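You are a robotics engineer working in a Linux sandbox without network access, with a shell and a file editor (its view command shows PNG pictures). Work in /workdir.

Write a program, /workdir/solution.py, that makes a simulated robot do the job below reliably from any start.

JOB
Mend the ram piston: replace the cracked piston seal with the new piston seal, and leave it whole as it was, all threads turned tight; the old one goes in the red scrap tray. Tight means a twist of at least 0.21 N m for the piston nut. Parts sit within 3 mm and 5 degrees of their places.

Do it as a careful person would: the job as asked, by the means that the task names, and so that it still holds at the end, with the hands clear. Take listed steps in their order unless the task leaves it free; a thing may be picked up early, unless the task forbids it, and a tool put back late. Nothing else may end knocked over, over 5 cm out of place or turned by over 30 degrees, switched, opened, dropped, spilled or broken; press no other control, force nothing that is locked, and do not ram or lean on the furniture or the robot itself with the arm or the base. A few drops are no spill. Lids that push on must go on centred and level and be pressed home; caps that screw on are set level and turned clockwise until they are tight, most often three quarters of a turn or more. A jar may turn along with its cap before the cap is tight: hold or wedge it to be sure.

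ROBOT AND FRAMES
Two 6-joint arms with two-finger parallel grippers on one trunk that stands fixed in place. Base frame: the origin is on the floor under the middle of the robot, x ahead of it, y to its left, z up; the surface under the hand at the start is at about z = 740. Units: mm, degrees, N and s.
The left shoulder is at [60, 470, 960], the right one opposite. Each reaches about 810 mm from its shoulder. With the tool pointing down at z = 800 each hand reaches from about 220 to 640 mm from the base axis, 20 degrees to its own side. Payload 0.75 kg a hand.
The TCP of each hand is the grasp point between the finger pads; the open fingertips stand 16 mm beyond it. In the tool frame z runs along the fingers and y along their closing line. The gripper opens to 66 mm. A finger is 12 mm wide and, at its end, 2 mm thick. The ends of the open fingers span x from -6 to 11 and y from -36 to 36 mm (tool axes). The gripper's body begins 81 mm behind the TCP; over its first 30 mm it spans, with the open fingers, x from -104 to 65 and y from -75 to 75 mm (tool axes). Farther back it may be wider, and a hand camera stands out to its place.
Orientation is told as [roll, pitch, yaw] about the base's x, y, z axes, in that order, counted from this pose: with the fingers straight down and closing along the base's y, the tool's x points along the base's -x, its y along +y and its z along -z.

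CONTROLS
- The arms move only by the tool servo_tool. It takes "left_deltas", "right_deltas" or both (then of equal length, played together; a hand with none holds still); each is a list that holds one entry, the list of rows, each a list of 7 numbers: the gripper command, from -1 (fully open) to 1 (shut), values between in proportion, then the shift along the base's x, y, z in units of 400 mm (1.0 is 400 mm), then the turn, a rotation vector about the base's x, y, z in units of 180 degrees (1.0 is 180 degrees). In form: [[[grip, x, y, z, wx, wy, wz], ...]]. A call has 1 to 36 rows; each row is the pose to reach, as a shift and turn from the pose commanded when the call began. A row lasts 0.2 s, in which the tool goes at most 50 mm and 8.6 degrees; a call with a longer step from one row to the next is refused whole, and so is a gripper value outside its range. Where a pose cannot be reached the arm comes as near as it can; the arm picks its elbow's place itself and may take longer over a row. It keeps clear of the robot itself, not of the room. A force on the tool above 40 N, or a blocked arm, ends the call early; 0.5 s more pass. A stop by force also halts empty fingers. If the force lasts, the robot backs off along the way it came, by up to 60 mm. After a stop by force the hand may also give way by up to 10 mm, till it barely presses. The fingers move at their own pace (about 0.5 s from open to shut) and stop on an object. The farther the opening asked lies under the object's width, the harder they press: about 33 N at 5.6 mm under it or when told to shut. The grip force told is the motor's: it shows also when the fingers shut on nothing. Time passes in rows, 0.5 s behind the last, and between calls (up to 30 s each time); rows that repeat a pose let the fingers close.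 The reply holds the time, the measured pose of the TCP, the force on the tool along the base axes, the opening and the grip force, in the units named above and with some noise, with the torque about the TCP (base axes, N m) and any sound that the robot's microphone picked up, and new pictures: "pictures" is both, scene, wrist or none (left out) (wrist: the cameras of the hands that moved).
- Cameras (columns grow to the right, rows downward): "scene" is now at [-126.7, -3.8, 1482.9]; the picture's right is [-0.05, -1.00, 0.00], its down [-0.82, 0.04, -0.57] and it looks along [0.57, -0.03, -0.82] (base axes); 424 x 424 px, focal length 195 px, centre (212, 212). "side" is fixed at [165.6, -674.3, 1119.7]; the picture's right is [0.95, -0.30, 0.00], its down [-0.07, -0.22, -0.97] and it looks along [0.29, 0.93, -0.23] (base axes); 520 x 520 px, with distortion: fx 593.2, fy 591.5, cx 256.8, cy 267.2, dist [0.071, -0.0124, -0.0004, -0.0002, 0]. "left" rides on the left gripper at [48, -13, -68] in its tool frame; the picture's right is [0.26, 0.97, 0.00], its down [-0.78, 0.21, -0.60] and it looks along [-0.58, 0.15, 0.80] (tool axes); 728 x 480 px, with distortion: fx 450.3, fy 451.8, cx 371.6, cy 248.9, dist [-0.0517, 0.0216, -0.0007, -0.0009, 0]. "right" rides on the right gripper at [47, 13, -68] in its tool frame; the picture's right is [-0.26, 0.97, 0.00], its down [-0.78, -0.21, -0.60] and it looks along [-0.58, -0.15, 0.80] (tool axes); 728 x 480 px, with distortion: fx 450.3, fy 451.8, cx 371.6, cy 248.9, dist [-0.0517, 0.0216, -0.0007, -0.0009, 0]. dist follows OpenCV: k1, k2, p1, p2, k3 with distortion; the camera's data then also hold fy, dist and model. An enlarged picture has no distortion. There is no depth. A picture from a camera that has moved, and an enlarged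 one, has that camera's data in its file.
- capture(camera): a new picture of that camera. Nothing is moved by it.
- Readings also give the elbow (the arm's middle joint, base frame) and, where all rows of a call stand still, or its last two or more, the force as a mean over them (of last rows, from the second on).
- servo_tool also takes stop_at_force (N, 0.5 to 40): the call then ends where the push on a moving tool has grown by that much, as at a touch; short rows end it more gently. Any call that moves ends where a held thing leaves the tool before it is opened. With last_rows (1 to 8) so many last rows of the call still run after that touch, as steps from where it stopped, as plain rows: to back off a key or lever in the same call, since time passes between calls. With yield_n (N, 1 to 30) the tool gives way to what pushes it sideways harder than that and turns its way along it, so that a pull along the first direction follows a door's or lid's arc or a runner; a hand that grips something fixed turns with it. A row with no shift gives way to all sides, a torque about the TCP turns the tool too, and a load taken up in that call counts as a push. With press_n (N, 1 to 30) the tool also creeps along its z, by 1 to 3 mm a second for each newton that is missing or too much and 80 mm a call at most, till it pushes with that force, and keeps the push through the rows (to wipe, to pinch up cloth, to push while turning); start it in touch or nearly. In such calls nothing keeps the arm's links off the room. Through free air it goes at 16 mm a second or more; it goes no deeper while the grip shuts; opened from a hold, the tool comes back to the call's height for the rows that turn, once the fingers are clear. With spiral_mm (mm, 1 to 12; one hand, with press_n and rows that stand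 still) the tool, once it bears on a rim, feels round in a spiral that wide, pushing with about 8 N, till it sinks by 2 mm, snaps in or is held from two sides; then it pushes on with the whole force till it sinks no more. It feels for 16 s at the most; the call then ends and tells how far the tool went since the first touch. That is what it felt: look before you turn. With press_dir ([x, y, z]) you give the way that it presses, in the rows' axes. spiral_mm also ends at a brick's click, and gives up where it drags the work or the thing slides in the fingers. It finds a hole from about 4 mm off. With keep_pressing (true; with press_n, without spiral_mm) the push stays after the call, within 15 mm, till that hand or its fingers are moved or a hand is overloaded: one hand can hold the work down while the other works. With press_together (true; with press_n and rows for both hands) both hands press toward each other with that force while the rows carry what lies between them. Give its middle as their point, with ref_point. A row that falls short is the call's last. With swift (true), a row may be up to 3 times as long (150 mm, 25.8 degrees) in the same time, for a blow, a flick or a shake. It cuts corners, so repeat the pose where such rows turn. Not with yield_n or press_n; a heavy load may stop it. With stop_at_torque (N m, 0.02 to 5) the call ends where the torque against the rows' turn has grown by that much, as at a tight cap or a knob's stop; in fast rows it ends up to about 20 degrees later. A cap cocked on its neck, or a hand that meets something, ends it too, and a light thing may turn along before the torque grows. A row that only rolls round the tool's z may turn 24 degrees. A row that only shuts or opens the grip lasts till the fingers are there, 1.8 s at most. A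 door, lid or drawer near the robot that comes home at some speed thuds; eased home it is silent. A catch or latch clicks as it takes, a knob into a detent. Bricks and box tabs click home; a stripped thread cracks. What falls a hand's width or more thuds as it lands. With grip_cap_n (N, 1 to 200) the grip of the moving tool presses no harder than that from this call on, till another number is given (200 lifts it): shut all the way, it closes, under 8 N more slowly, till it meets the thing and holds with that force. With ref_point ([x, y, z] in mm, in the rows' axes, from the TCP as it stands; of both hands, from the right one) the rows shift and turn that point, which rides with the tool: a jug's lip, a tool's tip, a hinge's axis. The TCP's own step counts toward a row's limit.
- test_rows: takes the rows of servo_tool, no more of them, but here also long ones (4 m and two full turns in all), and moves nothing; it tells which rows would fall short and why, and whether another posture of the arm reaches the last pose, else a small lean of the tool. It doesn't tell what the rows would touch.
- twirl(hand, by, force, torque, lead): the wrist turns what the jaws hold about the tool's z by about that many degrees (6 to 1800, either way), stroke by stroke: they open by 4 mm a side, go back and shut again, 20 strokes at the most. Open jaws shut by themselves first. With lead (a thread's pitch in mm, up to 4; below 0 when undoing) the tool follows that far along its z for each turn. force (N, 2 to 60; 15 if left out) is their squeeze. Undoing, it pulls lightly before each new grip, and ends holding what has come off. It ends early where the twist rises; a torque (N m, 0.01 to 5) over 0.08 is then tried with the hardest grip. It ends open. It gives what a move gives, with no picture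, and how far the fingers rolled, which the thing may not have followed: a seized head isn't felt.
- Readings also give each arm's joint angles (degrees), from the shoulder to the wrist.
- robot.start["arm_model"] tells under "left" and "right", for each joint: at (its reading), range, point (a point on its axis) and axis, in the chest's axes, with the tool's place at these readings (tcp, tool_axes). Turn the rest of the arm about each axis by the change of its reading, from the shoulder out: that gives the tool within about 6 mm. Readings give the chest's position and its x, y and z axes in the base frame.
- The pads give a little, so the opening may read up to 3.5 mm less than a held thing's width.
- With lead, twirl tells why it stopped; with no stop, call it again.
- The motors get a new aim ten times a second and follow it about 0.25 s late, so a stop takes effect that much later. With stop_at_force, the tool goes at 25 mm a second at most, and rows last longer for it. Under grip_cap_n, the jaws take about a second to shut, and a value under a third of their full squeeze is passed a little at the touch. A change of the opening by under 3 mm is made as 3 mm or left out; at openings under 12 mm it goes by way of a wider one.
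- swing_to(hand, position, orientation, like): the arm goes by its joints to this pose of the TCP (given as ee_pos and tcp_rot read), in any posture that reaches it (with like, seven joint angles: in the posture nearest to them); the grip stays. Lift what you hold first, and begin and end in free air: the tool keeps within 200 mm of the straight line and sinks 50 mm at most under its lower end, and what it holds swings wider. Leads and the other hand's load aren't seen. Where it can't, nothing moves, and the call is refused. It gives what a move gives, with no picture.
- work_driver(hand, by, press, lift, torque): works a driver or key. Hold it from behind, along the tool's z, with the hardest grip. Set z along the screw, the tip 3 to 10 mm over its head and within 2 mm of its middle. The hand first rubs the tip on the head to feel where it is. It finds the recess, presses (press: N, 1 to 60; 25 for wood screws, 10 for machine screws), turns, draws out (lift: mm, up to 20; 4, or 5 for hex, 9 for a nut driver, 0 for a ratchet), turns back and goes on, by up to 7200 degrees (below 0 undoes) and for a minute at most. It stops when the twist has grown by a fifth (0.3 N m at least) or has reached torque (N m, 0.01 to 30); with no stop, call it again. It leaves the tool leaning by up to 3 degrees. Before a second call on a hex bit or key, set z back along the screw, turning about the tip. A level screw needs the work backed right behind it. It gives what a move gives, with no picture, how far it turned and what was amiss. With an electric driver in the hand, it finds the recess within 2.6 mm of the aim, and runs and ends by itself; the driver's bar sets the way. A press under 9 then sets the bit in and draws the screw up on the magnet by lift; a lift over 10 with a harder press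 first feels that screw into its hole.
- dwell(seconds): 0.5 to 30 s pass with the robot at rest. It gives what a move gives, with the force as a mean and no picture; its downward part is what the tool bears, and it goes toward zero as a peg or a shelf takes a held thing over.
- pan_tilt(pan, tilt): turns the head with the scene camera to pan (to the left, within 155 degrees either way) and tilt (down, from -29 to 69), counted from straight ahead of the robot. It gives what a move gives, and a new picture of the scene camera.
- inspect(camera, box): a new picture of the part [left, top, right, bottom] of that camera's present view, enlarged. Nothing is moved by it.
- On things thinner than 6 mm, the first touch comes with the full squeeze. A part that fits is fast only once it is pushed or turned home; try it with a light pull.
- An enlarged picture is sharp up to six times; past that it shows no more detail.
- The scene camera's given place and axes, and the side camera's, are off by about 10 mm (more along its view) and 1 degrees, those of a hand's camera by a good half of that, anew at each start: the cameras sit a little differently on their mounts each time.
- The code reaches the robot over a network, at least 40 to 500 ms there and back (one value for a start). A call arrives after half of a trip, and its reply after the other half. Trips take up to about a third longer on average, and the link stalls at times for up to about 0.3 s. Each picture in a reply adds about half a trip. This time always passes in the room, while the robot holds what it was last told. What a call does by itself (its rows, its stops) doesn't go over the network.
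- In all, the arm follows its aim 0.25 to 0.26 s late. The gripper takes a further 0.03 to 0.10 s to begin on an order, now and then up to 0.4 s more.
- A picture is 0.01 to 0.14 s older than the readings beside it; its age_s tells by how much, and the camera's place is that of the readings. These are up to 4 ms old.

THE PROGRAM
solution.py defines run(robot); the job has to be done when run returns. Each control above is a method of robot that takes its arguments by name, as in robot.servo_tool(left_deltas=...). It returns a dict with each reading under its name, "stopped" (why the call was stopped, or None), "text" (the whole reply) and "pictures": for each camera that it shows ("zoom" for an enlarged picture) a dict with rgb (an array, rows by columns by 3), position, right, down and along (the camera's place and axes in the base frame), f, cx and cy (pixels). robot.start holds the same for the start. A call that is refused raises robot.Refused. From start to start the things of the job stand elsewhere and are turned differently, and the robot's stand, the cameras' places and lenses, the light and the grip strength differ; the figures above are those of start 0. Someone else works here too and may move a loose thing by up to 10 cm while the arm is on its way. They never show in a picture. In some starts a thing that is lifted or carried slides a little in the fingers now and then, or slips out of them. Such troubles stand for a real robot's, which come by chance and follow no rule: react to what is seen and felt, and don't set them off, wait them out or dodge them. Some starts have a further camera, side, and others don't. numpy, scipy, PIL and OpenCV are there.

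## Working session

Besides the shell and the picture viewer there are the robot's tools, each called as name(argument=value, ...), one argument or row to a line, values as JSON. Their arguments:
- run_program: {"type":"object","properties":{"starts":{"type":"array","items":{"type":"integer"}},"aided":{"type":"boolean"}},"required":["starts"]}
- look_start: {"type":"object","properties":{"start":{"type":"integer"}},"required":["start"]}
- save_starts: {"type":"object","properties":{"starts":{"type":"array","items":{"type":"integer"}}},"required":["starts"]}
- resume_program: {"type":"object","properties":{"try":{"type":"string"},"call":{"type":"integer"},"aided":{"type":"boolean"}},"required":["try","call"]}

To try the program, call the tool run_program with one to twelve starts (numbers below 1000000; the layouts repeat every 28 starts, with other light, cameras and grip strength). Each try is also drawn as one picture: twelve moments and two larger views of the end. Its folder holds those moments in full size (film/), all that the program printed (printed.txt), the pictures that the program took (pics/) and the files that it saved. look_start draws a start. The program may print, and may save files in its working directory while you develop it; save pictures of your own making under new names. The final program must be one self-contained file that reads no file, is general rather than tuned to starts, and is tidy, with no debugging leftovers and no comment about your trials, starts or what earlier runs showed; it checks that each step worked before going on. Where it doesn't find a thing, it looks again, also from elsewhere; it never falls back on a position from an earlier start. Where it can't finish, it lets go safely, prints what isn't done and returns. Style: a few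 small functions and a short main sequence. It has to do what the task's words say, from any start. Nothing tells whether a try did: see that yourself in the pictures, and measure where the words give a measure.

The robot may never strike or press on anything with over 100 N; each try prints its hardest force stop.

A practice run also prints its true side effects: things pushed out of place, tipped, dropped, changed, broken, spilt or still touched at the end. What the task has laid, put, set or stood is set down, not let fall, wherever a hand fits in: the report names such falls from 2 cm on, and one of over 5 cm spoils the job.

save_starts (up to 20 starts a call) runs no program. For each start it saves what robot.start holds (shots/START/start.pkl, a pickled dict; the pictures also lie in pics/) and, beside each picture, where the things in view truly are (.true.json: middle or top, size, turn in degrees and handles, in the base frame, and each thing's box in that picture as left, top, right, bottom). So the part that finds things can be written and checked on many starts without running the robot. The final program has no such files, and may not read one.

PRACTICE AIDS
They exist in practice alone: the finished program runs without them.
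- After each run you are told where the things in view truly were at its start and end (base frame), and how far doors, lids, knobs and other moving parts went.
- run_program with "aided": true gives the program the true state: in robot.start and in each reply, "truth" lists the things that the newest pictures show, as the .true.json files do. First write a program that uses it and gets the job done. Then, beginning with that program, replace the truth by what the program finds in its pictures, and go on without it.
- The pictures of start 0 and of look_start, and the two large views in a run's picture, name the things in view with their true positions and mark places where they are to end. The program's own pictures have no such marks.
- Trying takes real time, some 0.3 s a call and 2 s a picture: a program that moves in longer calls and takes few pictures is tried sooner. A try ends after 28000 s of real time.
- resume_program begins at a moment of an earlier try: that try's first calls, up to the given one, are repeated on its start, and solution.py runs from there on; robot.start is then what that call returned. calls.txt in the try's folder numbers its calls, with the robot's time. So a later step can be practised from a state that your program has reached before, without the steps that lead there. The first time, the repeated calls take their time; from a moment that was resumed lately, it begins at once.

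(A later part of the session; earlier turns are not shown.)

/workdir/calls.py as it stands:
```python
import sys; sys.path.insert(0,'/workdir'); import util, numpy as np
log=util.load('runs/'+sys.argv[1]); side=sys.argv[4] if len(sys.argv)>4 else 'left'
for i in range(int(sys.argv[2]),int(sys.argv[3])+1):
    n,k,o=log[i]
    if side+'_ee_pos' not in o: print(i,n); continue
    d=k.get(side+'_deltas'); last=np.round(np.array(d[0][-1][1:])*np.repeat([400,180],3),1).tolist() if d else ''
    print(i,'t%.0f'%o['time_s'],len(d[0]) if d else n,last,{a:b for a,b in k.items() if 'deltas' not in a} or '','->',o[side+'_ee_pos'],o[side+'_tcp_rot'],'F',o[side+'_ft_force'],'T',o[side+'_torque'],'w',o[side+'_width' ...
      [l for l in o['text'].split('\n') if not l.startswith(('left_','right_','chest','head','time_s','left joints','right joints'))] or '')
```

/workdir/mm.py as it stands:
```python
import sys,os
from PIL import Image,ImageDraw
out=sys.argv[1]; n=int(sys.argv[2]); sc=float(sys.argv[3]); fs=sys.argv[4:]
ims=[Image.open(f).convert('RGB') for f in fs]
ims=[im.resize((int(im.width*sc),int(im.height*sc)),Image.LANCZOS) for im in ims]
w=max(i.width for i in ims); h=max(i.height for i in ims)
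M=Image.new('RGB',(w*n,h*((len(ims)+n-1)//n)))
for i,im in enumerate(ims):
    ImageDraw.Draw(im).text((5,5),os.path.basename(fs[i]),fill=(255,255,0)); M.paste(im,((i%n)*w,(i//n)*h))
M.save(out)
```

```bash
cd /workdir && ls runs | tail -12; grep -h -A9 '>> .* thread' runs/027_start0/printed.txt runs/028_start*/printed.txt | cut -c1-200 | head -150
```

```text
022_start0
023_start0
024_start0
025_start0
026_start0
027_start0
028_start1
028_start26
028_start7
029_start1
029_start26
029_start7
>> #40 t 575 thread piston body
    #46 l settle(6) miss [ 0.2 -0.3 -0.   0.  -0.1 -0. ] [462.8 184.9 977.6] [ 0.6 -0.7  0. ] F [2.3, -0.4, -2.2] Tz -0.01 w 33.5
    #48 l push(2) -11.0 -> -3.4 [463.  185.4 963.2] [ 0.6 -1.   0. ] F [-3.1, 2.8, -6.9] Tz -0.02 w 33.5
    #70 l push(22) -81.6 -> 2.2 [464.2 185.5 883.8] [ 0.3 -1.2 -0.2] F [0.8, 0.3, 3.1] Tz -0.1 w 33.5
    #72 l jaws(1) 66.0 [464.1 185.7 883.8] [ 0.3 -1.4  0. ] F [-1.4, 1.3, 0.1] Tz 0.0 w 65.5
    #74 l settle(1) miss [-2.3 -0.8 -3.5  0.2  0.4 -0.2] [467.1 186.3 923. ] [-0.2 -0.4  0.2] F [-4.5, 3.8, -1.8] Tz 0.01 w 65.5
    #75 fit piston body on ram q 0.81 [460.3 184.8 828.3] [-1.  -1.1 -3.4] moved [-1.  -0.7  3.8] tilt 1.5
      truth [('piston bo', [460.0, 180.0, 854.0], 0)]
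piston body: it has not reached its seat; trying again
>> #75 t 634 recover piston body
--
>> #91 t 661 thread piston body
    #99 l settle(8) miss [ 1.2 -1.   0.4 -0.2 -0.5  0. ] [460.5 186.5 979.6] [ 1.4  0.3 -0. ] F [-3.3, 1.9, -5.5] Tz 0.0 w 33.5
    #106 l push(7) -11.0 -> -1.8 [461.8 185.  966.8] [1.2 0.  0.1] F [-0.2, -0.4, -3.8] Tz 0.01 w 33.5
    #129 l push(23) -82.8 -> 3.9 [462.9 185.9 887.9] [ 1.  -0.3 -0.4] F [2.3, -2.0, 10.2] Tz -0.16 w 33.8
    #131 l jaws(1) 66.0 [463.8 185.4 887.9] [ 0.9 -0.6 -0.2] F [3.8, -2.7, -2.4] Tz -0.02 w 65.8
    #133 fit piston body on ram q 0.72 [459.4 184.8 828.4] [-0.3 -0.3 -2.6] moved [-0.6 -1.   2.3] tilt 0.4
      truth [('piston bo', [460.0, 180.0, 854.0], 0)]
piston body: it has not reached its seat; trying again
>> #133 t 730 recover piston body
>> #133 t 730 take piston body
--
>> #152 t 762 thread piston body
    #155 l settle(3) miss [ 0.1 -0.1  1.  -0.1 -0.1 -0.2] [463.4 186.  977.8] [0.7 0.5 0.2] F [-3.0, 1.5, -5.2] Tz -0.04 w 33.5
    #157 l push(2) -11.0 -> 0.3 [463.7 185.6 967.1] [0.4 0.2 0.2] F [-0.6, 0.3, -3.2] Tz 0.0 w 33.5
    #173 l push(16) -84.3 -> 5.0 [464.1 185.6 887.8] [ 0.3 -0.3 -0.3] F [0.5, 0.9, 9.7] Tz -0.15 w 33.5
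    #175 l jaws(1) 66.0 [464.4 184.7 887.9] [ 0.1 -0.3 -0.2] F [2.9, -1.8, -1.4] Tz -0.02 w 65.5
    #177 fit piston body on ram q 0.73 [460.8 184.  828. ] [-1.3 -1.5 -1.5] moved [ 0.1 -0.5  0.2] tilt 2.0
      truth [('piston bo', [460.0, 180.0, 854.0], 0)]
>> #177 t 804 bring new seal
KEEP k0177 #177 t 804.1
>> #177 t 804 take new seal
--
>> #210 t 862 thread new seal
    #212 l settle(2) miss [-0.6 -0.2  0.4  0.1 -0.  -0.2] [464.2 182.9 905.9] [-0.7 -0.1  0.2] F [1.5, -1.1, 0.6] Tz -0.04 w 48.2
    #220 l push(8) -11.0 -> -1.0 [464.8 185.3 893.9] [-0.4 -0.1  0.3] F [2.1, -1.2, 9.3] Tz 0.03 w 48.2
    #240 l push(20) -23.6 -> 1.6 [465.5 185.3 871.9] [-0.5 -0.3 -0.4] F [2.0, -0.3, 31.9] Tz -0.27 w 48.0
    #242 l jaws(1) 66.0 [465.2 185.  871.7] [-0.6 -0.5 -0.3] F [-0.1, 0.7, 0.2] Tz 0.0 w 66.0
    #245 fit new seal on ram q 0.92 [460.1 184.5 854.2] [-0.4  0.2  0.3] moved [-0.9 -0.7  0.8] tilt 0.5
>> #245 t 921 press_home new seal
    #248 l settle(3) miss [ 0.4  0.3  1.2  0.   0.2 -0.1] [462.5 182.5 889.9] [-0.  -0.2  0.1] F [-2.0, 0.9, 0.6] Tz 0.03 w 66.0
    #249 l jaws(1) 40.0 [462.4 182.8 890. ] [ 0.1 -0.1  0.1] F [-2.8, 2.0, -1.0] Tz 0.06 w 40.0
    #257 l push(8) -14.0 -> 7.0 [464.8 182.4 883. ] [-0.1 -0.1  0.1] F [-0.7, 1.4, 29.4] Tz -0.01 w 40.2
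--
>> #276 t 974 thread back-up ring
    #279 l settle(3) miss [ 0.5  0.4 -0.  -0.2  0.  -0.1] [461.7 184.1 907.2] [ 1.4 -1.7  0.1] F [-2.6, 2.0, -0.8] Tz -0.04 w 46.8
    #286 l push(7) -11.0 -> -5.2 [462.3 185.4 891. ] [ 1.5 -1.4  0. ] F [0.9, -0.6, -0.2] Tz -0.02 w 46.8
    #294 l push(8) -7.8 -> 3.8 [462.7 185.  887. ] [ 1.2 -1.8 -0.2] F [2.1, -1.7, 13.3] Tz -0.15 w 46.8
    #296 l jaws(1) 66.0 [464.2 184.1 887. ] [ 0.9 -2.2  0. ] F [3.0, -1.8, -0.1] Tz 0.01 w 65.8
    #299 fit back-up ring on ram q 1.00 [460.  184.2 868.8] [ 0.4  0.2 -1.9] moved [-0.5 -0.7  1.5] tilt 0.5
      truth [('guide rin', [460.0, 179.0, 842.0], 0), ('back-up r', [460.0, 179.0, 850.0], 0), ('back-up r', [460.0, 179.0, 869.0], 0), ('guide rin', [377.0, 348.0, 745.0], 0)]
>> #299 t 1012 bring guide ring
KEEP k0299 #299 t 1011.8
>> #299 t 1012 take guide ring
--
>> #311 t 1035 thread guide ring
    #315 l settle(4) miss [-0.1 -0.3 -0.4 -0.1  0.   0. ] [465.2 184.6 909.1] [-0.1 -0.3 -0. ] F [-0.5, -0.5, 0.3] Tz 0.05 w 48.0
    #321 l push(6) -11.0 -> -3.8 [466.4 185.2 894.3] [-0.1  0.2 -0. ] F [-1.3, 1.0, 3.9] Tz 0.01 w 47.5
    #335 l push(14) -2.6 -> 0.6 [465.8 185.8 892.3] [ 0.1  0.2 -0.7] F [2.4, -0.4, 16.8] Tz -0.18 w 47.5
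    #337 l jaws(1) 66.0 [466.2 185.3 892.2] [-0.1  0.1 -0.6] F [-1.6, 0.6, 0.0] Tz 0.03 w 66.0
    #340 fit guide ring on ram q 0.88 [460.9 185.9 874.4] [-0.1  0.5 -3.7] moved [-0.  -0.1  2.3] tilt 0.5
      truth [('guide rin', [460.0, 179.0, 842.0], 0), ('back-up r', [460.0, 179.0, 850.0], 0), ('back-up r', [460.0, 180.0, 869.0], 0), ('guide rin', [460.0, 180.0, 878.0], 0)]
>> #340 t 1083 bring end plate
KEEP k0340 #340 t 1082.8
>> #340 t 1083 take end plate
--
>> #352 t 1106 thread end plate
    #355 l settle(3) miss [-0.5 -0.5  0.7  0.  -0.1  0.1] [465.5 186.6 936.4] [ 0.7 -1.2 -0.1] F [4.4, -2.2, -1.2] Tz -0.03 w 47.2
    #360 l push(5) -11.0 -> -0.4 [465. 186. 925.] [ 0.7 -1.5 -0.3] F [2.5, -2.6, 0.5] Tz 0.0 w 47.2
    #374 l push(14) -25.9 -> 3.3 [465.3 185.8 902.4] [ 0.7 -1.5 -0.8] F [0.9, -0.8, 14.2] Tz -0.17 w 47.2
    #376 l jaws(1) 66.0 [465.3 185.8 902.3] [ 0.6 -1.7 -0.5] F [-0.6, 0.5, -0.9] Tz -0.01 w 66.0
    #379 fit end plate on ram q 0.86 [460.4 186.1 882.9] [ 0.  -1.7 -1.3] moved [-0.1  0.1 -0.6] tilt 1.7
      truth [('piston en', [460.0, 180.0, 889.0], 0)]
>> #379 t 1152 bring thrust washer
KEEP k0379 #379 t 1151.7
>> #379 t 1152 take thrust washer
--
>> #400 t 1188 thread thrust washer
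    #408 l settle(8) miss [ 0.3 -0.6 -0.1 -0.1 -0.1  0. ] [465.1 186.3 938.8] [-0.6  0.3 -0. ] F [4.2, -2.6, 0.5] Tz 0.01 w 34.8
    #412 l push(4) -11.0 -> -0.0 [465.3 186.  927.8] [-0.8  0.2  0.2] F [1.5, -0.9, -0.1] Tz -0.04 w 34.8
    #423 l push(11) -15.2 -> 1.9 [465.2 186.1 914.5] [-1.   0.1 -0.6] F [0.5, 0.1, 12.1] Tz -0.14 w 34.8
    #425 l jaws(1) 66.0 [465.1 186.2 914.5] [-1.   0.1 -0.3] F [-0.8, 1.3, 0.1] Tz 0.02 w 65.8
    #428 fit thrust washer on ram q 0.84 [460.8 186.7 894.1] [-0.2  0.7  0.1] moved [ 0.6  0.7 -0.1] tilt 0.7
      truth [('thrust wa', [460.0, 180.0, 899.0], 0)]
>> #428 t 1233 tighten_nut 
>> #428 t 1233 bring piston nut
KEEP k0428 #428 t 1233.1
--
>> #442 t 1259 thread piston nut
    #450 l settle(8) miss [-0.4  0.1 -1.   0.1  0.2  0.2] [463.3 185.  938.6] [-0.2  0.7 -0.2] F [-0.3, 0.3, -1.3] Tz -0.04 w 29.0
    #471 l push(21) -11.0 -> 0.6 [463.2 186.  928.2] [ 0.1  0.9 -0.6] F [4.2, -1.6, 12.4] Tz -0.08 w 29.0
    #483 l push(12) -3.1 -> 2.5 [463.3 185.8 927.6] [-0.1  0.7 -0.5] F [3.0, -0.3, 24.8] Tz -0.13 w 29.0
    #485 l jaws(1) 66.0 [463.3 185.6 927.5] [-0.   0.9 -0.2] F [-0.5, -0.1, 0.1] Tz 0.0 w 66.0
    #487 fit piston nut on ram q 0.85 [460.7 186.  908. ] [-0.3  1.9 -1.4] moved [-0.4  0.3 -0.5] tilt 1.9
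      truth [('piston nu', [460.0, 180.0, 915.0], 0)]
    #488 l roll(1) -20.0 [465.1 186.9 959. ] [  0.2   0.3 -20. ] F [4.1, -2.9, -0.7] Tz 0.04 w 66.0
    #489 l jaws(1) 50.0 [464.6 187.  959.4] [  0.2   0.4 -20.5] F [-0.9, 0.2, -0.4] Tz -0.02 w 50.0
    #490 l roll(1) 139.1 [464.2 186.7 960.3] [  0.8   0.2 118.3] F [-1.1, 1.3, -1.2] Tz -0.05 w 50.0
--
>> #302 t 626 thread piston body
    #309 l settle(7) miss [-0.3  0.1  0.9  0.1  0.3 -0.1] [460.  279.5 979.2] [ 1.2 -1.7  0.1] F [4.5, -1.2, -2.2] Tz -0.09 w 33.7
    #312 l push(3) -11.0 -> -0.7 [459.1 279.2 967.5] [ 1.4 -1.5  0.1] F [-2.4, 0.9, -5.1] Tz 0.02 w 33.7
    #331 l push(19) -83.4 -> 2.2 [460.6 280.  886.3] [ 1.4 -1.7  0.4] F [1.6, 0.3, 6.7] Tz 0.02 w 33.7
    #333 l jaws(1) 66.0 [459.9 279.9 886.8] [ 1.4 -1.5  0.5] F [0.5, -0.9, -2.4] Tz -0.01 w 65.5
    #335 l settle(1) miss [ 0.2  0.8 -2.2  0.1  0.1  0.2] [461.9 279.6 921.8] [-0.1 -0.1 -0.2] F [-4.0, 1.9, -0.1] Tz 0.0 w 65.5
    #336 fit piston body on ram q 0.65 [457.7 280.3 826.8] [ 1.1 -1.3 -2.4] moved [-1.  -0.1  2.2] tilt 1.7
      truth [('piston bo', [460.0, 280.0, 854.0], 0)]
>> #336 t 690 bring new seal
KEEP k0336 #336 t 690.2
--
>> #350 t 723 thread new seal
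    #355 l settle(5) miss [-0.1 -0.7  0.8 -0.1 -0.   0. ] [460.3 279.8 905.2] [-0.3 -0.9 -0. ] F [0.4, -0.4, -1.2] Tz -0.02 w 49.2
    #361 l push(6) -11.0 -> -0.1 [462.5 280.  894.1] [-0.4 -1.  -0. ] F [-0.2, -0.3, 4.9] Tz -0.03 w 49.2
    #372 l push(11) -24.1 -> 0.4 [462.9 279.9 870.4] [-0.4 -0.9 -0. ] F [-1.0, 1.4, 23.4] Tz -0.05 w 49.2
    #374 l jaws(1) 66.0 [462.8 279.4 870.7] [-0.5 -0.9  0.1] F [1.5, 0.0, 0.0] Tz 0.02 w 65.9
    #377 fit new seal on ram q 0.97 [457.7 279.6 853.7] [-0.3 -0.1  1.1] moved [-0.8 -0.1  1.8] tilt 0.4
>> #377 t 774 press_home new seal
    #380 l settle(3) miss [ 0.7 -0.2  0.9 -0.  -0.1 -0.1] [458.8 279.3 889.4] [0.  0.1 0.1] F [1.1, -1.7, -1.6] Tz 0.04 w 65.9
    #381 l jaws(1) 40.0 [458.3 279.4 889.6] [0.  0.2 0.1] F [-1.5, 1.2, -0.7] Tz -0.02 w 40.0
    #389 l push(8) -14.0 -> 6.7 [461.1 278.8 882.3] [ 0.  -0.3 -0. ] F [0.1, 0.5, 30.7] Tz -0.09 w 40.0
--
>> #408 t 835 thread back-up ring
    #412 l settle(4) miss [ 0.   0.3  0.6 -0.   0.2  0. ] [459.7 279.1 906.3] [-0.  -2.3 -0. ] F [3.5, -1.6, 0.3] Tz -0.05 w 48.1
    #421 l push(9) -11.0 -> -5.7 [460.1 280.3 889.6] [ 0.3 -1.7 -0. ] F [2.8, -1.2, -0.1] Tz 0.03 w 48.1
    #425 l push(4) -6.7 -> 4.2 [460.2 280.3 887.1] [ 0.2 -1.7  0.1] F [0.1, 0.6, 12.4] Tz -0.12 w 48.1
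    #427 l jaws(1) 66.0 [459.4 280.5 887.7] [ 0.3 -1.3  0.2] F [-1.8, 2.3, -0.9] Tz 0.0 w 65.9
    #430 fit back-up ring on ram q 0.95 [457.2 280.3 867.8] [-0.1 -0.5 -1.6] moved [-0.3 -0.1  0.5] tilt 0.5
      truth [('guide rin', [459.0, 280.0, 842.0], 0), ('back-up r', [459.0, 280.0, 850.0], 0), ('back-up r', [459.0, 280.0, 869.0], 0), ('guide rin', [326.0, 222.0, 745.0], 0)]
>> #430 t 877 bring guide ring
KEEP k0430 #430 t 876.9
>> #430 t 877 take guide ring
--
>> #442 t 903 thread guide ring
    #449 l settle(7) miss [-0.5 -0.3 -0.5  0.   0.1 -0.2] [459.8 280.5 909.5] [-0.3 -1.1  0.2] F [0.6, -0.6, -0.2] Tz -0.05 w 48.8
    #452 l push(3) -11.0 -> -1.8 [461.6 280.1 896.7] [-0.3 -1.3  0.3] F [3.4, -1.4, 1.4] Tz 0.06 w 48.8
    #457 l push(5) -4.7 -> 2.1 [461.7 280.4 894.1] [-0.2 -1.1  0.3] F [1.8, -0.3, 14.5] Tz -0.02 w 48.8
    #459 l jaws(1) 66.0 [462.4 279.3 894.7] [-0.4 -1.3  0.3] F [0.2, -0.6, -0.5] Tz -0.07 w 65.9
    #462 fit guide ring on ram q 0.92 [457.8 280.6 872.6] [-1.2  0.2  2.5] moved [-0.7  0.2 -0.9] tilt 1.2
      truth [('guide rin', [459.0, 280.0, 842.0], 0), ('back-up r', [459.0, 280.0, 850.0], 0), ('back-up r', [459.0, 280.0, 869.0], 0), ('guide rin', [459.0, 280.0, 878.0], 0)]
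>> #462 t 939 bring end plate
KEEP k0462 #462 t 939.3
>> #462 t 939 take end plate
--
>> #511 t 1040 thread end plate
    #516 l settle(5) miss [ 0.2  0.5  0.6 -0.  -0.1  0.1] [460.  278.9 942.7] [ 0.2  0.1 -0.1] F [2.8, -0.3, -1.1] Tz -0.04 w 47.4
    #520 l push(4) -11.0 -> -0.7 [461.1 280.3 931. ] [ 0.2 -0.3 -0.3] F [2.7, -0.5, -1.1] Tz 0.02 w 47.0
    #526 l push(6) -25.7 -> 2.4 [461.7 280.4 907.7] [ 0.  -0.4  0.1] F [-0.2, 0.9, 11.7] Tz -0.08 w 47.0
    #528 l jaws(1) 66.0 [461.5 280.8 908.2] [ 0.1 -0.3  0.1] F [5.3, -1.5, -0.5] Tz -0.03 w 65.9
    #531 fit end plate on ram q 0.89 [458.2 280.1 882.8] [ 0.1 -0.4 -0.9] moved [-0.3 -0.5  0. ] tilt 0.4
      truth [('piston en', [460.0, 280.0, 889.0], 0)]
```

```bash
cd /workdir && python3 calls.py 029_start26 24 50 | cut -c1-170; cat util.py; cat dev/res.py
```

```text
24 t31 4 [-0.8, 2.0, 4.7, -0.2, -0.2, 0.4]  -> [450.2, 129.0, 965.7] [-1.9, 1.2, -0.1] F [5.5, -4.2, 0.7] T [0.0, 0.06, -0.06] w 66.0 
25 t32 1 [0.0, 0.0, 0.0, 0.0, 0.0, 0.0] {'pictures': 'wrist'} -> [450.2, 129.0, 965.8] [-1.9, 1.2, -0.1] F [5.5, -4.5, 0.5] T [0.04, 0.08, -0.05] w 66.0 
26 t33 2 [-0.8, 0.7, -0.0, 0.2, 0.2, -0.0]  -> [448.6, 130.1, 966.1] [-1.5, 1.6, -0.1] F [2.8, -2.0, -1.2] T [-0.04, -0.02, -0.01] w 66.0 
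27 t34 1 [0.0, 0.0, 0.0, 0.0, 0.0, 0.0] {'pictures': 'wrist'} -> [448.6, 130.1, 966.2] [-1.6, 1.6, -0.1] F [2.3, -2.5, -0.8] T [-0.02, -0.02, -0.01] w 66.0 
28 t35 2 [-0.8, 0.7, -0.0, 0.2, 0.2, -0.0]  -> [448.8, 129.9, 966.3] [-1.6, 1.5, -0.1] F [6.8, -6.7, 1.0] T [0.06, 0.06, -0.01] w 66.0 
29 t36 1 [0.0, 0.0, 0.0, 0.0, 0.0, 0.0] {'pictures': 'wrist'} -> [448.8, 129.9, 966.4] [-1.6, 1.5, -0.1] F [6.7, -5.0, 1.3] T [0.1, 0.05, 0.01] w 66.0 
30 t37 2 [0.8, -0.7, 0.0, -0.2, -0.2, 0.0]  -> [448.7, 130.0, 966.5] [-1.6, 1.5, -0.1] F [5.0, -5.2, 0.5] T [0.0, 0.01, 0.02] w 66.0 
31 t38 1 [0.0, 0.0, 0.0, 0.0, 0.0, 0.0] {'pictures': 'wrist'} -> [448.7, 130.0, 966.5] [-1.6, 1.5, -0.1] F [4.0, -4.0, 1.0] T [0.06, -0.02, 0.02] w 66.0 
32 t39 2 [0.4, -0.3, 0.0, -0.1, -0.1, 0.0]  -> [448.5, 130.3, 966.5] [-1.6, 1.6, -0.1] F [-1.0, 0.7, -2.1] T [-0.1, -0.07, 0.03] w 66.0 
33 t40 1 [0.0, 0.0, 0.0, 0.0, 0.0, 0.0] {'pictures': 'wrist'} -> [448.6, 130.3, 966.7] [-1.6, 1.6, -0.1] F [-2.0, 1.3, -2.2] T [0.0, -0.07, 0.0] w 66.0 
34 t41 2 [0.4, -0.3, 0.0, -0.1, -0.1, 0.0]  -> [448.9, 130.1, 966.9] [-1.6, 1.5, -0.1] F [0.2, -0.4, -0.4] T [0.01, 0.12, -0.02] w 66.0 
35 t41 1 [0.0, 0.0, 0.0, 0.0, 0.0, 0.0] {'pictures': 'wrist'} -> [449.0, 130.3, 967.4] [-1.7, 1.5, -0.1] F [0.6, -0.7, -1.5] T [-0.01, 0.07, 0.02] w 66.0 
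36 t42 2 [-1.6, 1.3, -0.1, 0.4, 0.5, -0.0]  -> [448.2, 130.7, 967.4] [-1.5, 1.7, -0.1] F [0.7, 1.1, -1.0] T [-0.09, -0.04, 0.0] w 66.0 
37 t43 1 [0.0, 0.0, 0.0, 0.0, 0.0, 0.0] {'pictures': 'wrist'} -> [448.2, 130.7, 967.6] [-1.5, 1.7, -0.1] F [-0.6, 0.1, -1.5] T [-0.05, -0.08, 0.01] w 66.0 
38 t45 2 [1.6, -1.3, 0.1, -0.4, -0.5, 0.0]  -> [448.6, 130.3, 967.8] [-1.6, 1.5, -0.1] F [-2.0, 1.6, -2.7] T [-0.01, 0.05, -0.01] w 66.0 
39 t45 1 [0.0, 0.0, 0.0, 0.0, 0.0, 0.0] {'pictures': 'wrist'} -> [448.7, 130.4, 967.9] [-1.6, 1.5, -0.1] F [-2.9, 2.5, -2.9] T [0.0, 0.07, 0.03] w 66.0 
40 t46 2 [-0.3, 0.2, -0.0, 0.1, 0.1, -0.0]  -> [448.8, 130.3, 968.1] [-1.7, 1.5, -0.1] F [-2.9, 1.5, -1.7] T [-0.02, 0.03, 0.01] w 66.0 
41 t47 1 [0.0, 0.0, 0.0, 0.0, 0.0, 0.0] {'pictures': 'wrist'} -> [448.9, 130.3, 968.3] [-1.7, 1.5, -0.1] F [-2.1, 1.8, -2.4] T [0.0, 0.04, -0.01] w 66.0 
42 t48 2 [0.3, -0.2, 0.0, -0.1, -0.1, 0.0]  -> [449.0, 130.1, 968.5] [-1.7, 1.4, -0.1] F [-2.4, 0.9, -1.5] T [-0.03, 0.04, 0.01] w 66.0 
43 t49 1 [0.0, 0.0, 0.0, 0.0, 0.0, 0.0] {'pictures': 'wrist'} -> [449.1, 130.1, 968.6] [-1.7, 1.4, -0.1] F [-2.1, 1.6, -1.3] T [0.0, 0.06, -0.02] w 66.0 
44 t50 2 [-0.7, -0.8, 0.0, -0.2, 0.2, 0.0]  -> [448.9, 129.5, 968.8] [-1.9, 1.5, -0.1] F [0.5, -1.3, 0.2] T [0.08, 0.02, 0.0] w 66.0 
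45 t51 1 [0.0, 0.0, 0.0, 0.0, 0.0, 0.0] {'pictures': 'wrist'} -> [448.9, 129.4, 968.9] [-1.9, 1.4, -0.1] F [1.3, -0.9, -0.2] T [0.11, 0.06, 0.0] w 66.0 
46 t52 2 [-0.7, -0.8, 0.0, -0.2, 0.2, 0.0]  -> [448.7, 128.7, 969.2] [-2.1, 1.5, -0.1] F [0.5, -1.7, -0.2] T [0.09, 0.0, -0.05] w 66.0 
47 t53 1 [0.0, 0.0, 0.0, 0.0, 0.0, 0.0] {'pictures': 'wrist'} -> [448.7, 128.6, 969.2] [-2.1, 1.5, -0.1] F [1.0, -0.7, 0.3] T [0.09, 0.05, 0.0] w 66.0 
48 t54 2 [0.7, 0.8, -0.0, 0.2, -0.2, -0.0]  -> [449.1, 128.3, 969.3] [-2.2, 1.4, -0.1] F [1.8, -2.2, -0.3] T [0.08, 0.03, 0.03] w 66.0 
49 t55 1 [0.0, 0.0, 0.0, 0.0, 0.0, 0.0] {'pictures': 'wrist'} -> [449.1, 128.3, 969.4] [-2.2, 1.4, -0.1] F [2.3, -1.5, 0.5] T [0.08, 0.05, 0.02] w 66.0 
50 t56 2 [0.3, 0.4, -0.0, 0.1, -0.1, -0.0]  -> [450.3, 128.8, 969.3] [-2.2, 1.0, -0.1] F [5.6, -5.0, 1.1] T [0.04, 0.11, -0.03] w 66.0 
import pickle
def load(run):
    f=open(run+'/log.pkl','rb'); out=[]
    try:
        while 1: out.append(pickle.load(f))
    except EOFError: pass
    return out[0] if len(out)==1 else out

def run(robot):
    robot = Logged(robot); b = thaw(robot, PATH, START)
    try: REST(b)
    finally: keep('end', b); clear_hands(b)
```

```bash
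cd /workdir && python3 calls.py 027_start0 212 240 | cut -c1-170;  python3 calls.py 028_start1 355 372 | cut -c1-170; python3 calls.py 027_start0 450 472 | cut -c1-170
```

```text
212 t866 4 [-1.4, -0.2, -5.2, 0.4, 0.4, -0.2]  -> [464.2, 182.9, 905.9] [0.4, 2.4, 0.2] F [1.5, -1.1, 0.6] T [-0.03, 0.02, -0.04] w 48.2 
213 t868 6 [0.0, -0.0, -6.0, 0.0, -0.0, 0.0]  -> [463.6, 183.3, 901.3] [0.4, 2.3, 0.1] F [3.1, -2.3, 3.9] T [0.11, 0.17, -0.04] w 48.2 
214 t870 6 [-0.3, 0.2, -5.8, 0.1, 0.1, 0.0]  -> [463.7, 183.3, 901.3] [0.4, 2.2, 0.2] F [-3.7, 2.9, 6.8] T [0.1, -0.01, -0.04] w 48.2 
215 t872 5 [0.0, 0.0, 0.0, 0.0, 0.0, 0.0]  -> [464.1, 183.6, 901.2] [0.5, 2.0, -0.1] F [2.1, -0.2, 10.5] T [0.35, 0.19, -0.09] w 48.2 
216 t873 4 [-1.6, 1.1, -2.0, 0.5, 0.7, -0.0]  -> [463.9, 183.8, 901.3] [0.6, 2.2, 0.0] F [-3.2, 3.1, 5.6] T [0.1, -0.16, -0.07] w 48.2 
217 t875 5 [0.0, 0.0, 0.0, 0.0, 0.0, 0.0]  -> [464.1, 184.5, 901.0] [0.5, 2.3, -0.4] F [0.3, 1.9, 4.3] T [0.15, 0.01, -0.07] w 48.2 
218 t877 6 [-0.4, 0.3, -5.5, 0.1, 0.2, 0.0]  -> [464.5, 184.7, 900.8] [0.6, 2.1, 0.3] F [-1.7, 2.7, 11.7] T [0.29, -0.1, -0.07] w 48.2 
219 t879 5 [0.0, 0.0, 0.0, 0.0, 0.0, 0.0]  -> [464.6, 185.0, 896.6] [0.6, 2.1, -0.3] F [2.4, -0.7, 7.1] T [0.08, 0.06, -0.11] w 48.2 
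220 t880 5 [-0.3, 0.2, -2.7, 0.1, 0.1, 0.0]  -> [464.8, 185.3, 893.9] [0.7, 2.4, 0.3] F [2.1, -1.2, 9.3] T [0.05, 0.13, 0.03] w 48.2 
221 t882 6 [-0.1, 0.1, -12.0, 0.0, -0.0, 0.0]  -> [465.0, 185.3, 884.0] [0.6, 2.1, 0.3] F [0.1, 1.5, 11.4] T [0.08, -0.05, 0.04] w 48.2 
222 t884 5 [0.0, 0.0, 0.0, 0.0, 0.0, 0.0]  -> [465.0, 185.3, 883.3] [0.6, 2.2, 0.0] F [-0.4, 2.5, 9.6] T [-0.12, -0.04, -0.15] w 48.2 
223 t886 6 [-0.5, 0.4, -12.0, 0.1, 0.1, 0.0]  -> [465.0, 185.3, 873.5] [0.7, 2.5, 0.3] F [0.7, 1.7, 14.2] T [0.01, 0.25, -0.16] w 48.2 
224 t888 5 [0.0, 0.0, 0.0, 0.0, 0.0, 0.0]  -> [465.0, 185.2, 873.4] [0.5, 2.3, -0.3] F [1.0, 1.3, 12.5] T [-0.1, -0.02, -0.17] w 48.2 
225 t889 5 [-0.6, 0.5, -4.1, 0.2, 0.2, -0.0]  -> [465.0, 185.3, 873.4] [0.5, 2.2, 0.2] F [0.7, 0.8, 16.3] T [-0.02, 0.16, -0.14] w 48.2 
226 t891 5 [0.0, 0.0, 0.0, 0.0, 0.0, 0.0]  -> [465.1, 185.2, 873.2] [0.5, 2.1, -0.1] F [-2.9, 3.1, 13.9] T [-0.2, 0.06, -0.16] w 48.2 
227 t892 4 [-1.1, 0.8, -3.9, 0.3, 0.4, -0.0]  -> [465.1, 185.3, 873.1] [0.5, 2.1, 0.0] F [-3.2, 2.4, 18.4] T [-0.11, 0.04, -0.15] w 48.2 
228 t894 5 [0.0, 0.0, 0.0, 0.0, 0.0, 0.0]  -> [465.2, 185.1, 873.0] [0.4, 2.2, -0.3] F [-1.3, 2.6, 17.2] T [-0.12, 0.02, -0.18] w 48.2 
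229 t896 4 [-1.1, 0.8, -3.7, 0.3, 0.4, -0.0]  -> [465.5, 185.2, 873.1] [0.6, 2.4, 0.3] F [0.1, 2.9, 21.6] T [-0.11, 0.18, -0.15] w 48.2 
230 t898 5 [0.0, 0.0, 0.0, 0.0, 0.0, 0.0]  -> [465.6, 185.2, 872.9] [0.4, 2.3, -0.2] F [-0.4, 1.7, 21.2] T [-0.2, 0.08, -0.21] w 48.2 
231 t899 4 [-1.1, 0.8, -3.6, 0.3, 0.4, -0.0]  -> [465.6, 185.2, 872.8] [0.4, 2.2, 0.0] F [-3.2, 4.3, 22.3] T [-0.44, -0.12, -0.18] w 48.2 
232 t901 5 [0.0, 0.0, 0.0, 0.0, 0.0, 0.0]  -> [465.6, 185.3, 872.7] [0.4, 2.0, -0.3] F [-0.4, 1.7, 22.5] T [0.0, 0.02, -0.25] w 48.2 
233 t902 4 [-1.0, 0.8, -3.3, 0.3, 0.4, -0.0]  -> [465.6, 185.3, 872.8] [0.4, 2.0, -0.1] F [-2.3, 2.5, 24.5] T [0.01, -0.02, -0.1] w 48.2 
234 t904 5 [0.0, 0.0, 0.0, 0.0, 0.0, 0.0]  -> [465.6, 185.2, 872.6] [0.4, 2.0, -0.8] F [-0.9, 3.6, 25.5] T [-0.01, -0.2, -0.27] w 48.2 
235 t906 4 [-1.0, 0.7, -3.2, 0.3, 0.3, -0.0]  -> [465.6, 185.3, 872.7] [0.5, 2.0, -0.2] F [-2.0, 2.7, 26.5] T [-0.03, -0.17, -0.29] w 48.2 
236 t907 5 [0.0, 0.0, 0.0, 0.0, 0.0, 0.0]  -> [465.8, 185.2, 872.3] [0.5, 2.0, -0.4] F [-1.9, 4.2, 29.6] T [-0.03, 0.0, -0.28] w 48.2 
237 t909 4 [-1.2, 0.9, -1.9, 0.3, 0.4, -0.0]  -> [465.7, 185.3, 872.4] [0.6, 2.0, -0.1] F [3.4, -0.3, 28.8] T [0.13, 0.15, -0.1] w 48.2 
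238 t910 5 [0.0, 0.0, 0.0, 0.0, 0.0, 0.0]  -> [465.6, 185.2, 872.2] [0.6, 2.2, -0.4] F [-1.4, 2.8, 27.8] T [-0.13, -0.13, -0.27] w 48.0 
239 t912 4 [-1.0, 0.7, -2.2, 0.2, 0.3, -0.0]  -> [465.5, 185.3, 872.2] [0.6, 2.2, -0.1] F [-0.7, 1.8, 29.0] T [-0.14, 0.02, -0.23] w 48.0 
240 t914 5 [0.0, 0.0, 0.0, 0.0, 0.0, 0.0]  -> [465.5, 185.3, 871.9] [0.6, 2.2, -0.4] F [2.0, -0.3, 31.9] T [0.04, -0.03, -0.27] w 48.0 
355 t733 4 [1.3, -1.0, -0.4, -0.2, -0.4, -0.3]  -> [460.3, 279.8, 905.2] [-1.0, -1.2, 0.0] F [0.4, -0.4, -1.2] T [-0.07, -0.07, -0.02] w 49.2 
356 t735 6 [0.1, -0.0, -6.0, 0.0, -0.0, 0.0]  -> [461.7, 279.1, 901.5] [-1.1, -1.4, 0.0] F [1.0, -1.3, 3.4] T [0.16, 0.1, 0.06] w 49.2 
357 t737 5 [0.0, 0.0, 0.0, 0.0, 0.0, 0.0]  -> [462.6, 278.9, 901.7] [-1.4, -1.6, -0.6] F [3.0, -0.5, 1.3] T [0.04, 0.11, -0.06] w 49.2 
358 t739 6 [-0.7, 0.4, -6.0, 0.2, 0.3, -0.0]  -> [463.2, 279.6, 898.0] [-1.3, -1.5, 0.0] F [2.4, 0.2, 6.4] T [0.1, 0.15, -0.12] w 49.2 
359 t741 5 [-0.7, 0.4, -2.9, 0.1, 0.3, -0.0]  -> [462.9, 279.8, 897.3] [-1.3, -1.6, 0.0] F [2.6, -1.9, 5.7] T [0.04, 0.11, -0.08] w 49.2 
360 t743 5 [-0.7, 0.3, -3.4, 0.1, 0.3, -0.0]  -> [462.7, 279.9, 894.9] [-1.1, -1.4, 0.0] F [2.2, -0.5, 9.0] T [0.09, 0.13, -0.03] w 49.2 
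361 t745 4 [-0.7, 0.3, -1.7, 0.1, 0.2, -0.0]  -> [462.5, 280.0, 894.1] [-1.1, -1.3, 0.0] F [-0.2, -0.3, 4.9] T [-0.05, -0.15, -0.03] w 49.2 
362 t747 6 [-0.0, 0.0, -12.0, 0.0, -0.0, 0.0]  -> [463.4, 280.0, 885.6] [-1.5, -1.6, 0.1] F [1.2, -0.3, 10.4] T [0.07, 0.14, -0.02] w 49.2 
363 t749 5 [0.0, 0.0, 0.0, 0.0, 0.0, 0.0]  -> [463.5, 279.9, 884.9] [-1.4, -1.7, -0.3] F [3.3, -1.2, 10.5] T [0.04, 0.1, -0.17] w 49.2 
364 t751 6 [-1.1, 0.5, -10.9, 0.2, 0.4, -0.0]  -> [463.2, 280.0, 876.0] [-1.3, -1.4, 0.3] F [1.4, 0.4, 8.5] T [-0.05, -0.1, -0.05] w 49.2 
365 t753 5 [0.0, 0.0, 0.0, 0.0, 0.0, 0.0]  -> [462.8, 279.7, 875.6] [-1.3, -1.4, -0.8] F [1.6, 0.0, 9.9] T [0.06, -0.03, -0.15] w 49.2 
366 t755 5 [-0.7, 0.3, -6.6, 0.1, 0.2, -0.0]  -> [463.0, 280.1, 872.7] [-1.2, -1.4, 0.1] F [0.1, -0.1, 15.3] T [0.01, 0.13, -0.04] w 49.2 
367 t757 4 [-1.4, 0.7, -3.6, 0.2, 0.5, -0.0]  -> [463.1, 280.1, 872.6] [-1.2, -1.5, 0.1] F [0.2, 0.4, 17.5] T [0.22, 0.18, -0.01] w 49.2 
368 t759 4 [-1.4, 0.7, -3.5, 0.2, 0.5, -0.0]  -> [463.1, 280.1, 872.5] [-1.3, -1.6, 0.1] F [-1.2, 0.7, 20.2] T [0.19, 0.06, 0.02] w 49.2 
369 t760 4 [-1.4, 0.7, -3.4, 0.2, 0.5, -0.0]  -> [463.1, 280.1, 872.4] [-1.3, -1.6, 0.1] F [-4.5, 2.6, 22.6] T [0.09, -0.04, -0.01] w 49.2 
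370 t762 4 [-1.4, 0.7, -2.8, 0.2, 0.4, -0.0]  -> [463.2, 280.1, 872.3] [-1.3, -1.6, 0.1] F [0.8, 1.0, 26.8] T [0.15, 0.22, -0.1] w 49.2 
371 t764 4 [-1.5, 0.7, -1.9, 0.2, 0.5, -0.0]  -> [463.2, 280.1, 872.4] [-1.3, -1.6, 0.1] F [-1.1, 0.2, 25.8] T [0.1, 0.11, -0.05] w 49.2 
372 t766 4 [-1.3, 0.6, -1.9, 0.2, 0.4, -0.0]  -> [462.9, 279.9, 870.4] [-1.1, -1.2, 0.0] F [-1.0, 1.4, 23.4] T [0.11, 0.17, -0.05] w 49.2 
450 t1271 4 [0.0, -0.5, -1.1, 0.0, 0.0, 0.2]  -> [463.3, 185.0, 938.6] [0.0, 3.7, -0.2] F [-0.3, 0.3, -1.3] T [-0.05, -0.01, -0.04] w 29.0 
451 t1273 6 [0.0, 0.0, -6.0, 0.0, -0.0, 0.0]  -> [462.7, 185.6, 932.2] [0.2, 4.0, -0.2] F [-3.0, 2.3, -2.0] T [-0.04, -0.03, -0.06] w 29.0 
452 t1275 6 [0.1, -0.0, -5.6, -0.0, -0.0, 0.0]  -> [462.8, 185.8, 928.3] [0.1, 3.7, -0.1] F [0.6, 0.6, 1.5] T [0.04, 0.03, -0.02] w 29.0 
453 t1277 5 [0.0, 0.0, 0.0, 0.0, 0.0, 0.0]  -> [463.0, 185.8, 928.3] [0.2, 3.6, 0.0] F [-1.4, 1.7, 0.6] T [-0.04, -0.02, -0.05] w 29.0 
454 t1278 4 [-0.6, 0.4, -1.7, 0.2, 0.3, -0.0]  -> [463.0, 185.9, 928.3] [0.2, 3.6, 0.1] F [-0.1, 0.3, 1.6] T [-0.02, -0.12, -0.05] w 29.0 
455 t1280 5 [0.0, 0.0, 0.0, 0.0, 0.0, 0.0]  -> [463.0, 185.9, 928.2] [0.1, 3.6, -0.5] F [3.5, -0.5, 3.9] T [0.16, 0.23, -0.1] w 29.0 
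456 t1281 4 [-0.6, 0.4, -1.6, 0.2, 0.3, -0.0]  -> [463.0, 185.9, 928.3] [0.1, 3.7, -0.1] F [1.7, -1.3, 3.4] T [0.07, -0.03, -0.07] w 29.0 
457 t1283 5 [0.0, 0.0, 0.0, 0.0, 0.0, 0.0]  -> [463.0, 185.9, 928.3] [0.1, 3.7, -0.6] F [-2.7, 2.3, 0.4] T [-0.11, -0.07, -0.08] w 29.0 
458 t1284 4 [-0.6, 0.4, -1.7, 0.2, 0.3, -0.0]  -> [463.0, 185.9, 928.3] [0.1, 3.7, -0.2] F [-0.7, 0.7, 1.3] T [0.0, 0.02, -0.05] w 29.0 
459 t1286 5 [0.0, 0.0, 0.0, 0.0, 0.0, 0.0]  -> [463.1, 185.9, 928.2] [0.1, 3.6, -0.2] F [1.4, -0.6, 5.9] T [0.05, 0.07, -0.07] w 29.0 
460 t1288 4 [-0.6, 0.4, -1.6, 0.2, 0.3, -0.0]  -> [463.0, 185.9, 928.3] [0.1, 3.7, 0.0] F [1.4, -1.0, 4.6] T [0.13, -0.07, -0.04] w 29.0 
461 t1290 5 [0.0, 0.0, 0.0, 0.0, 0.0, 0.0]  -> [463.0, 185.9, 928.3] [0.1, 3.7, -0.2] F [-3.7, 3.2, 2.6] T [-0.12, 0.0, -0.08] w 29.0 
462 t1291 4 [-0.6, 0.4, -1.7, 0.2, 0.3, -0.0]  -> [463.1, 185.9, 928.3] [0.2, 3.7, -0.1] F [-3.1, 1.3, 3.5] T [-0.14, -0.2, -0.03] w 29.0 
463 t1293 5 [0.0, 0.0, 0.0, 0.0, 0.0, 0.0]  -> [463.1, 185.9, 928.3] [0.2, 3.8, -0.3] F [1.2, -0.2, 5.4] T [0.03, -0.02, -0.05] w 29.0 
464 t1294 4 [-0.6, 0.5, -1.7, 0.2, 0.3, -0.0]  -> [463.1, 185.9, 928.3] [0.2, 3.8, -0.2] F [0.8, -0.6, 7.1] T [0.05, -0.22, 0.02] w 29.0 
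465 t1296 5 [0.0, 0.0, 0.0, 0.0, 0.0, 0.0]  -> [463.1, 185.9, 928.3] [0.2, 3.8, -0.3] F [-1.3, 1.4, 4.8] T [-0.13, -0.1, -0.05] w 29.0 
466 t1297 4 [-0.6, 0.5, -1.7, 0.2, 0.3, -0.0]  -> [463.1, 186.0, 928.3] [0.3, 3.8, -0.2] F [-1.7, 0.4, 6.3] T [-0.16, -0.19, -0.01] w 29.0 
467 t1299 5 [0.0, 0.0, 0.0, 0.0, 0.0, 0.0]  -> [463.1, 185.9, 928.3] [0.2, 3.8, -0.4] F [0.9, 0.0, 7.8] T [-0.05, -0.16, -0.08] w 29.0 
468 t1301 4 [-0.6, 0.5, -1.7, 0.2, 0.3, -0.0]  -> [463.2, 186.0, 928.3] [0.2, 3.8, -0.2] F [-0.4, 0.4, 9.4] T [-0.03, -0.13, -0.02] w 29.0 
469 t1302 5 [0.0, 0.0, 0.0, 0.0, 0.0, 0.0]  -> [463.2, 185.9, 928.3] [0.3, 3.9, -0.2] F [-2.0, 2.1, 8.3] T [-0.13, -0.17, -0.1] w 29.0 
470 t1304 4 [-0.6, 0.5, -1.7, 0.2, 0.3, -0.0]  -> [463.2, 186.0, 928.2] [0.3, 4.0, -0.1] F [2.8, -0.9, 11.9] T [-0.04, -0.01, -0.05] w 29.0 
471 t1306 5 [0.0, 0.0, 0.0, 0.0, 0.0, 0.0]  -> [463.2, 186.0, 928.2] [0.3, 3.9, -0.6] F [4.2, -1.6, 12.4] T [-0.04, 0.05, -0.08] w 29.0 
472 t1307 5 [-0.1, 0.1, -4.1, 0.0, -0.0, 0.0]  -> [463.2, 186.0, 928.1] [0.1, 3.6, -0.2] F [-1.3, 0.5, 14.9] T [0.01, -0.12, -0.04] w 29.0 
```

```bash
cd /workdir && grep -n -A22 '>> .* thread new seal' runs/028_start26/printed.txt | cut -c1-200; grep -n -A16 '>> .* thread new seal' runs/028_start7/printed.txt | cut -c1-200;  grep -n -A22 '>> .* thread back-up' runs/028_start7/printed.txt | cut -c1-200
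```

```text
220:>> #386 t 640 thread new seal
221-    #391 l settle(5) miss [ 0.2  0.6  0.4  0.  -0.2 -0.1] [458.2 128.7 907.6] [-0.7  0.   0.1] F [-4.7, 4.0, -0.7] Tz -0.05 w 48.0
222-    #399 l push(8) -11.0 -> 6.4 [459.9 127.3 903. ] [-1.1 -0.4 -0.7] F [1.0, -1.3, 11.5] Tz -0.04 w 48.0
223-      truth [('new pisto', [458.0, 131.0, 938.0], 1), ('cracked p', [475.0, -171.0, 750.0], 0)]
224-new seal: its bore has not found the way; trying again
225->> #402 t 682 recover new seal
226-    #419 l push(16) -48.0 -> 27.8 [467.5 132.8 902.8] [-0.9  0.  -1.7] F [1.1, -2.2, 13.9] Tz -0.11 w 48.0
227-    #421 l jaws(1) 66.0 [472.4 137.3 892.6] [-0.4  0.1 -1.6] F [2.7, -2.2, 2.2] Tz 0.0 w 66.0
228->> #421 t 710 take new seal
229-    #424 l settle(1) miss [ 0.2 -0.7 -4.1  0.1 -0.  -0.1] [459.1 130.  914.7] [-0.1  0.   0.1] F [1.4, -0.6, -0.7] Tz -0.01 w 66.0
230-    #425 fit new seal on ram q 0.39 [454.1 129.7 876.6] [  -0.1    0.8 -178.7] moved [-1.7  0.4 20.5] tilt 0.5
231-    #428 l settle(1) miss [ 0.1 -0.8 -0.1 -0.2  0.2  0.2] [ 399.9  330.8 1020.1] [ 0.2 -0.2 -0.2] F [4.6, -1.9, 1.4] Tz 0.04 w 66.0
232-    #429 search [592.  156.  741.5] 0.39
233-    #431 l settle(1) miss [-0.8  0.4  1.   0.3  0.  -0.4] [420.8 249.6 999. ] [-0.3 -0.   0.4] F [1.7, -0.1, 0.2] Tz -0.07 w 66.0
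234-    #432 search [592.  156.  741.5] 0.40
235-    #433 search [532.  420.  741.5] 0.38
236-    #435 l settle(1) miss [-0.1  1.4  0.2 -0.  -0.1  0.2] [400.1 478.6 999.8] [ 0.   0.1 -0.2] F [4.6, -0.2, 0.7] Tz 0.03 w 66.0
237-    #436 search [592.  156.  741.5] 0.39
238-    #437 search [516.  364.  741.5] 0.34
239-    #440 l settle(2) miss [ 0.6 -0.5  0.2 -0.2 -0.2 -0.1] [399.4  60.5 999.8] [0.2 0.2 0.1] F [-2.2, 1.5, -1.0] Tz 0.07 w 66.0
240-    #441 search [592.  156.  741.5] 0.39
241-    #442 search [544.  180.  741.5] 0.39
242-    #444 l settle(1) miss [-0.6 -0.3 -0.2  0.2  0.   0.2] [ 300.6  300.3 1000.2] [-0.2 -0.  -0.2] F [0.3, -0.8, -0.3] Tz -0.03 w 66.0
220:>> #389 t 647 thread new seal
221-    #397 l settle(8) miss [ 0.9  0.6 -0.8  0.2 -0.1  0.1] [459.9 233.9 906.3] [-0.3 -0.3 -0.1] F [-0.2, -0.1, -0.2] Tz 0.01 w 48.3
222-    #401 l push(4) -11.0 -> 0.2 [462.9 234.4 895.5] [-0.4 -0.8 -0.3] F [-4.1, 1.0, 3.5] Tz -0.02 w 48.3
223-    #411 l push(10) -25.9 -> 2.2 [463.8 233.9 871.8] [-0.4 -1.  -0.2] F [-0.5, 0.7, 25.6] Tz 0.02 w 47.9
224-    #413 l jaws(1) 66.0 [464.4 234.2 871.9] [-0.2 -1.2 -0.3] F [0.3, -0.5, -0.3] Tz 0.0 w 66.0
225-    #416 fit new seal on ram q 0.70 [459.1 233.6 853.5] [0.4 0.8 1.7] moved [-1.4 -0.1 -0.4] tilt 0.9
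226->> #416 t 689 press_home new seal
227-    #418 l settle(2) miss [ 0.1 -0.2 -0.4 -0.  -0.1 -0.1] [460.9 234.9 891.2] [0.  0.1 0.1] F [1.2, -1.3, -0.6] Tz 0.04 w 66.0
228-    #419 l jaws(1) 40.0 [460.9 234.9 891.1] [0.  0.1 0.1] F [2.5, -1.5, 0.7] Tz 0.02 w 40.1
229-    #428 l push(9) -14.0 -> 5.4 [461.4 235.1 882.5] [0.1 0.  0.2] F [1.1, -0.2, 34.5] Tz -0.04 w 40.1
230-    #431 l jaws(1) 66.0 [459.4 235.8 891.3] [0.2 0.5 0.1] F [0.2, -0.3, -1.0] Tz 0.04 w 66.0
231-    #434 fit new seal on ram q 0.70 [459.9 233.5 853.4] [-0.2  0.1  0.6] moved [ 0.9 -0.  -1.3] tilt 0.2
232-      truth [('new pisto', [460.0, 230.0, 860.0], 0), ('cracked p', [447.0, -63.0, 750.0], 0)]
233->> #434 t 715 bring back-up ring
234-KEEP k0434 #434 t 715.0
235->> #434 t 715 take back-up ring
236-    #438 l settle(2) miss [ 1.7 -1.   0.9 -0.1 -0.1  0.1] [292.  350.9 793.7] [ 0.1  0.1 -0.1] F [-1.8, 0.9, -0.9] Tz 0.0 w 66.0
249:>> #454 t 749 thread back-up ring
250-    #456 l settle(2) miss [ 0.6 -0.3  0.8 -0.1 -0.2  0. ] [461.3 233.6 906.9] [-0.2 -1.3  0. ] F [0.3, -0.7, -1.4] Tz -0.04 w 47.9
251-    #466 l push(10) -11.0 -> 2.2 [463.9 234.1 898.1] [-0.1 -1.5  0. ] F [4.0, -1.7, 12.9] Tz -0.08 w 47.9
252-    #474 l push(8) -14.4 -> 12.2 [463.8 233.8 895.9] [-0.2 -1.9 -0.9] F [2.9, -1.9, 26.0] Tz -0.23 w 48.3
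253-    #476 l jaws(1) 66.0 [464.7 233.3 895.8] [-0.4 -2.  -0.8] F [1.6, -1.1, -0.3] Tz -0.01 w 66.0
254-    #479 fit back-up ring on ram q 0.44 [458.3 233.1 876.3] [0.  0.2 1.1] moved [-4.2 -0.3  0.5] tilt 0.2
255-    #481 l settle(1) miss [ 0.3 -1.4 -0.8 -0.   0.  -0.1] [ 399.7  331.4 1020.8] [ 0.  -0.   0.1] F [2.2, 0.3, 0.8] Tz 0.02 w 66.0
256-    #482 search [576.  116.  740.1] 0.53
257-    #485 l settle(2) miss [-0.4  2.7 -3.3  0.3  0.2  0. ] [576.5 113.3 799.3] [ -0.3 -12.2  -0. ] F [-1.3, 1.4, 1.3] Tz 0.08 w 66.0
258-    #486 search [576.  160.  740.1] 0.55
259-    #486 fit back-up ring on table q 0.19 [577.9 160.6 734.2] [-0.3  0.5  0. ] moved [ 1.9 44.6 -5.9] tilt 0.6
260-    #489 l settle(1) miss [ 1.  -2.1 -1.1 -0.3 -0.3 -0. ] [ 399.   332.1 1021.1] [0.3 0.3 0. ] F [-2.4, 0.6, -1.2] Tz 0.05 w 66.0
261-    #490 search [608.  -84.  740.1] 0.53
262-      truth [('guide rin', [460.0, 230.0, 842.0], 0), ('back-up r', [460.0, 230.0, 850.0], 0), ('back-up r', [462.0, 230.0, 881.0], 28), ('guide rin', [372.0, 388.0, 745.0], 0)]
263-Stopped: the back-up ring is out of reach. Not done: build up, tighten nut
264->> #490 t 805 clear_hands 
265-cpu 26.58206177
```

```bash
cd /workdir && ls runs/028_start26/ov42* runs/028_start7/ov47* && python3 mm.py t.png 2 1 runs/028_start26/ov425_new_seal.jpg runs/028_start7/ov479_back-up_ring.jpg
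```

```text
runs/028_start26/ov425_new_seal.jpg
runs/028_start7/ov479_back-up_ring.jpg
```

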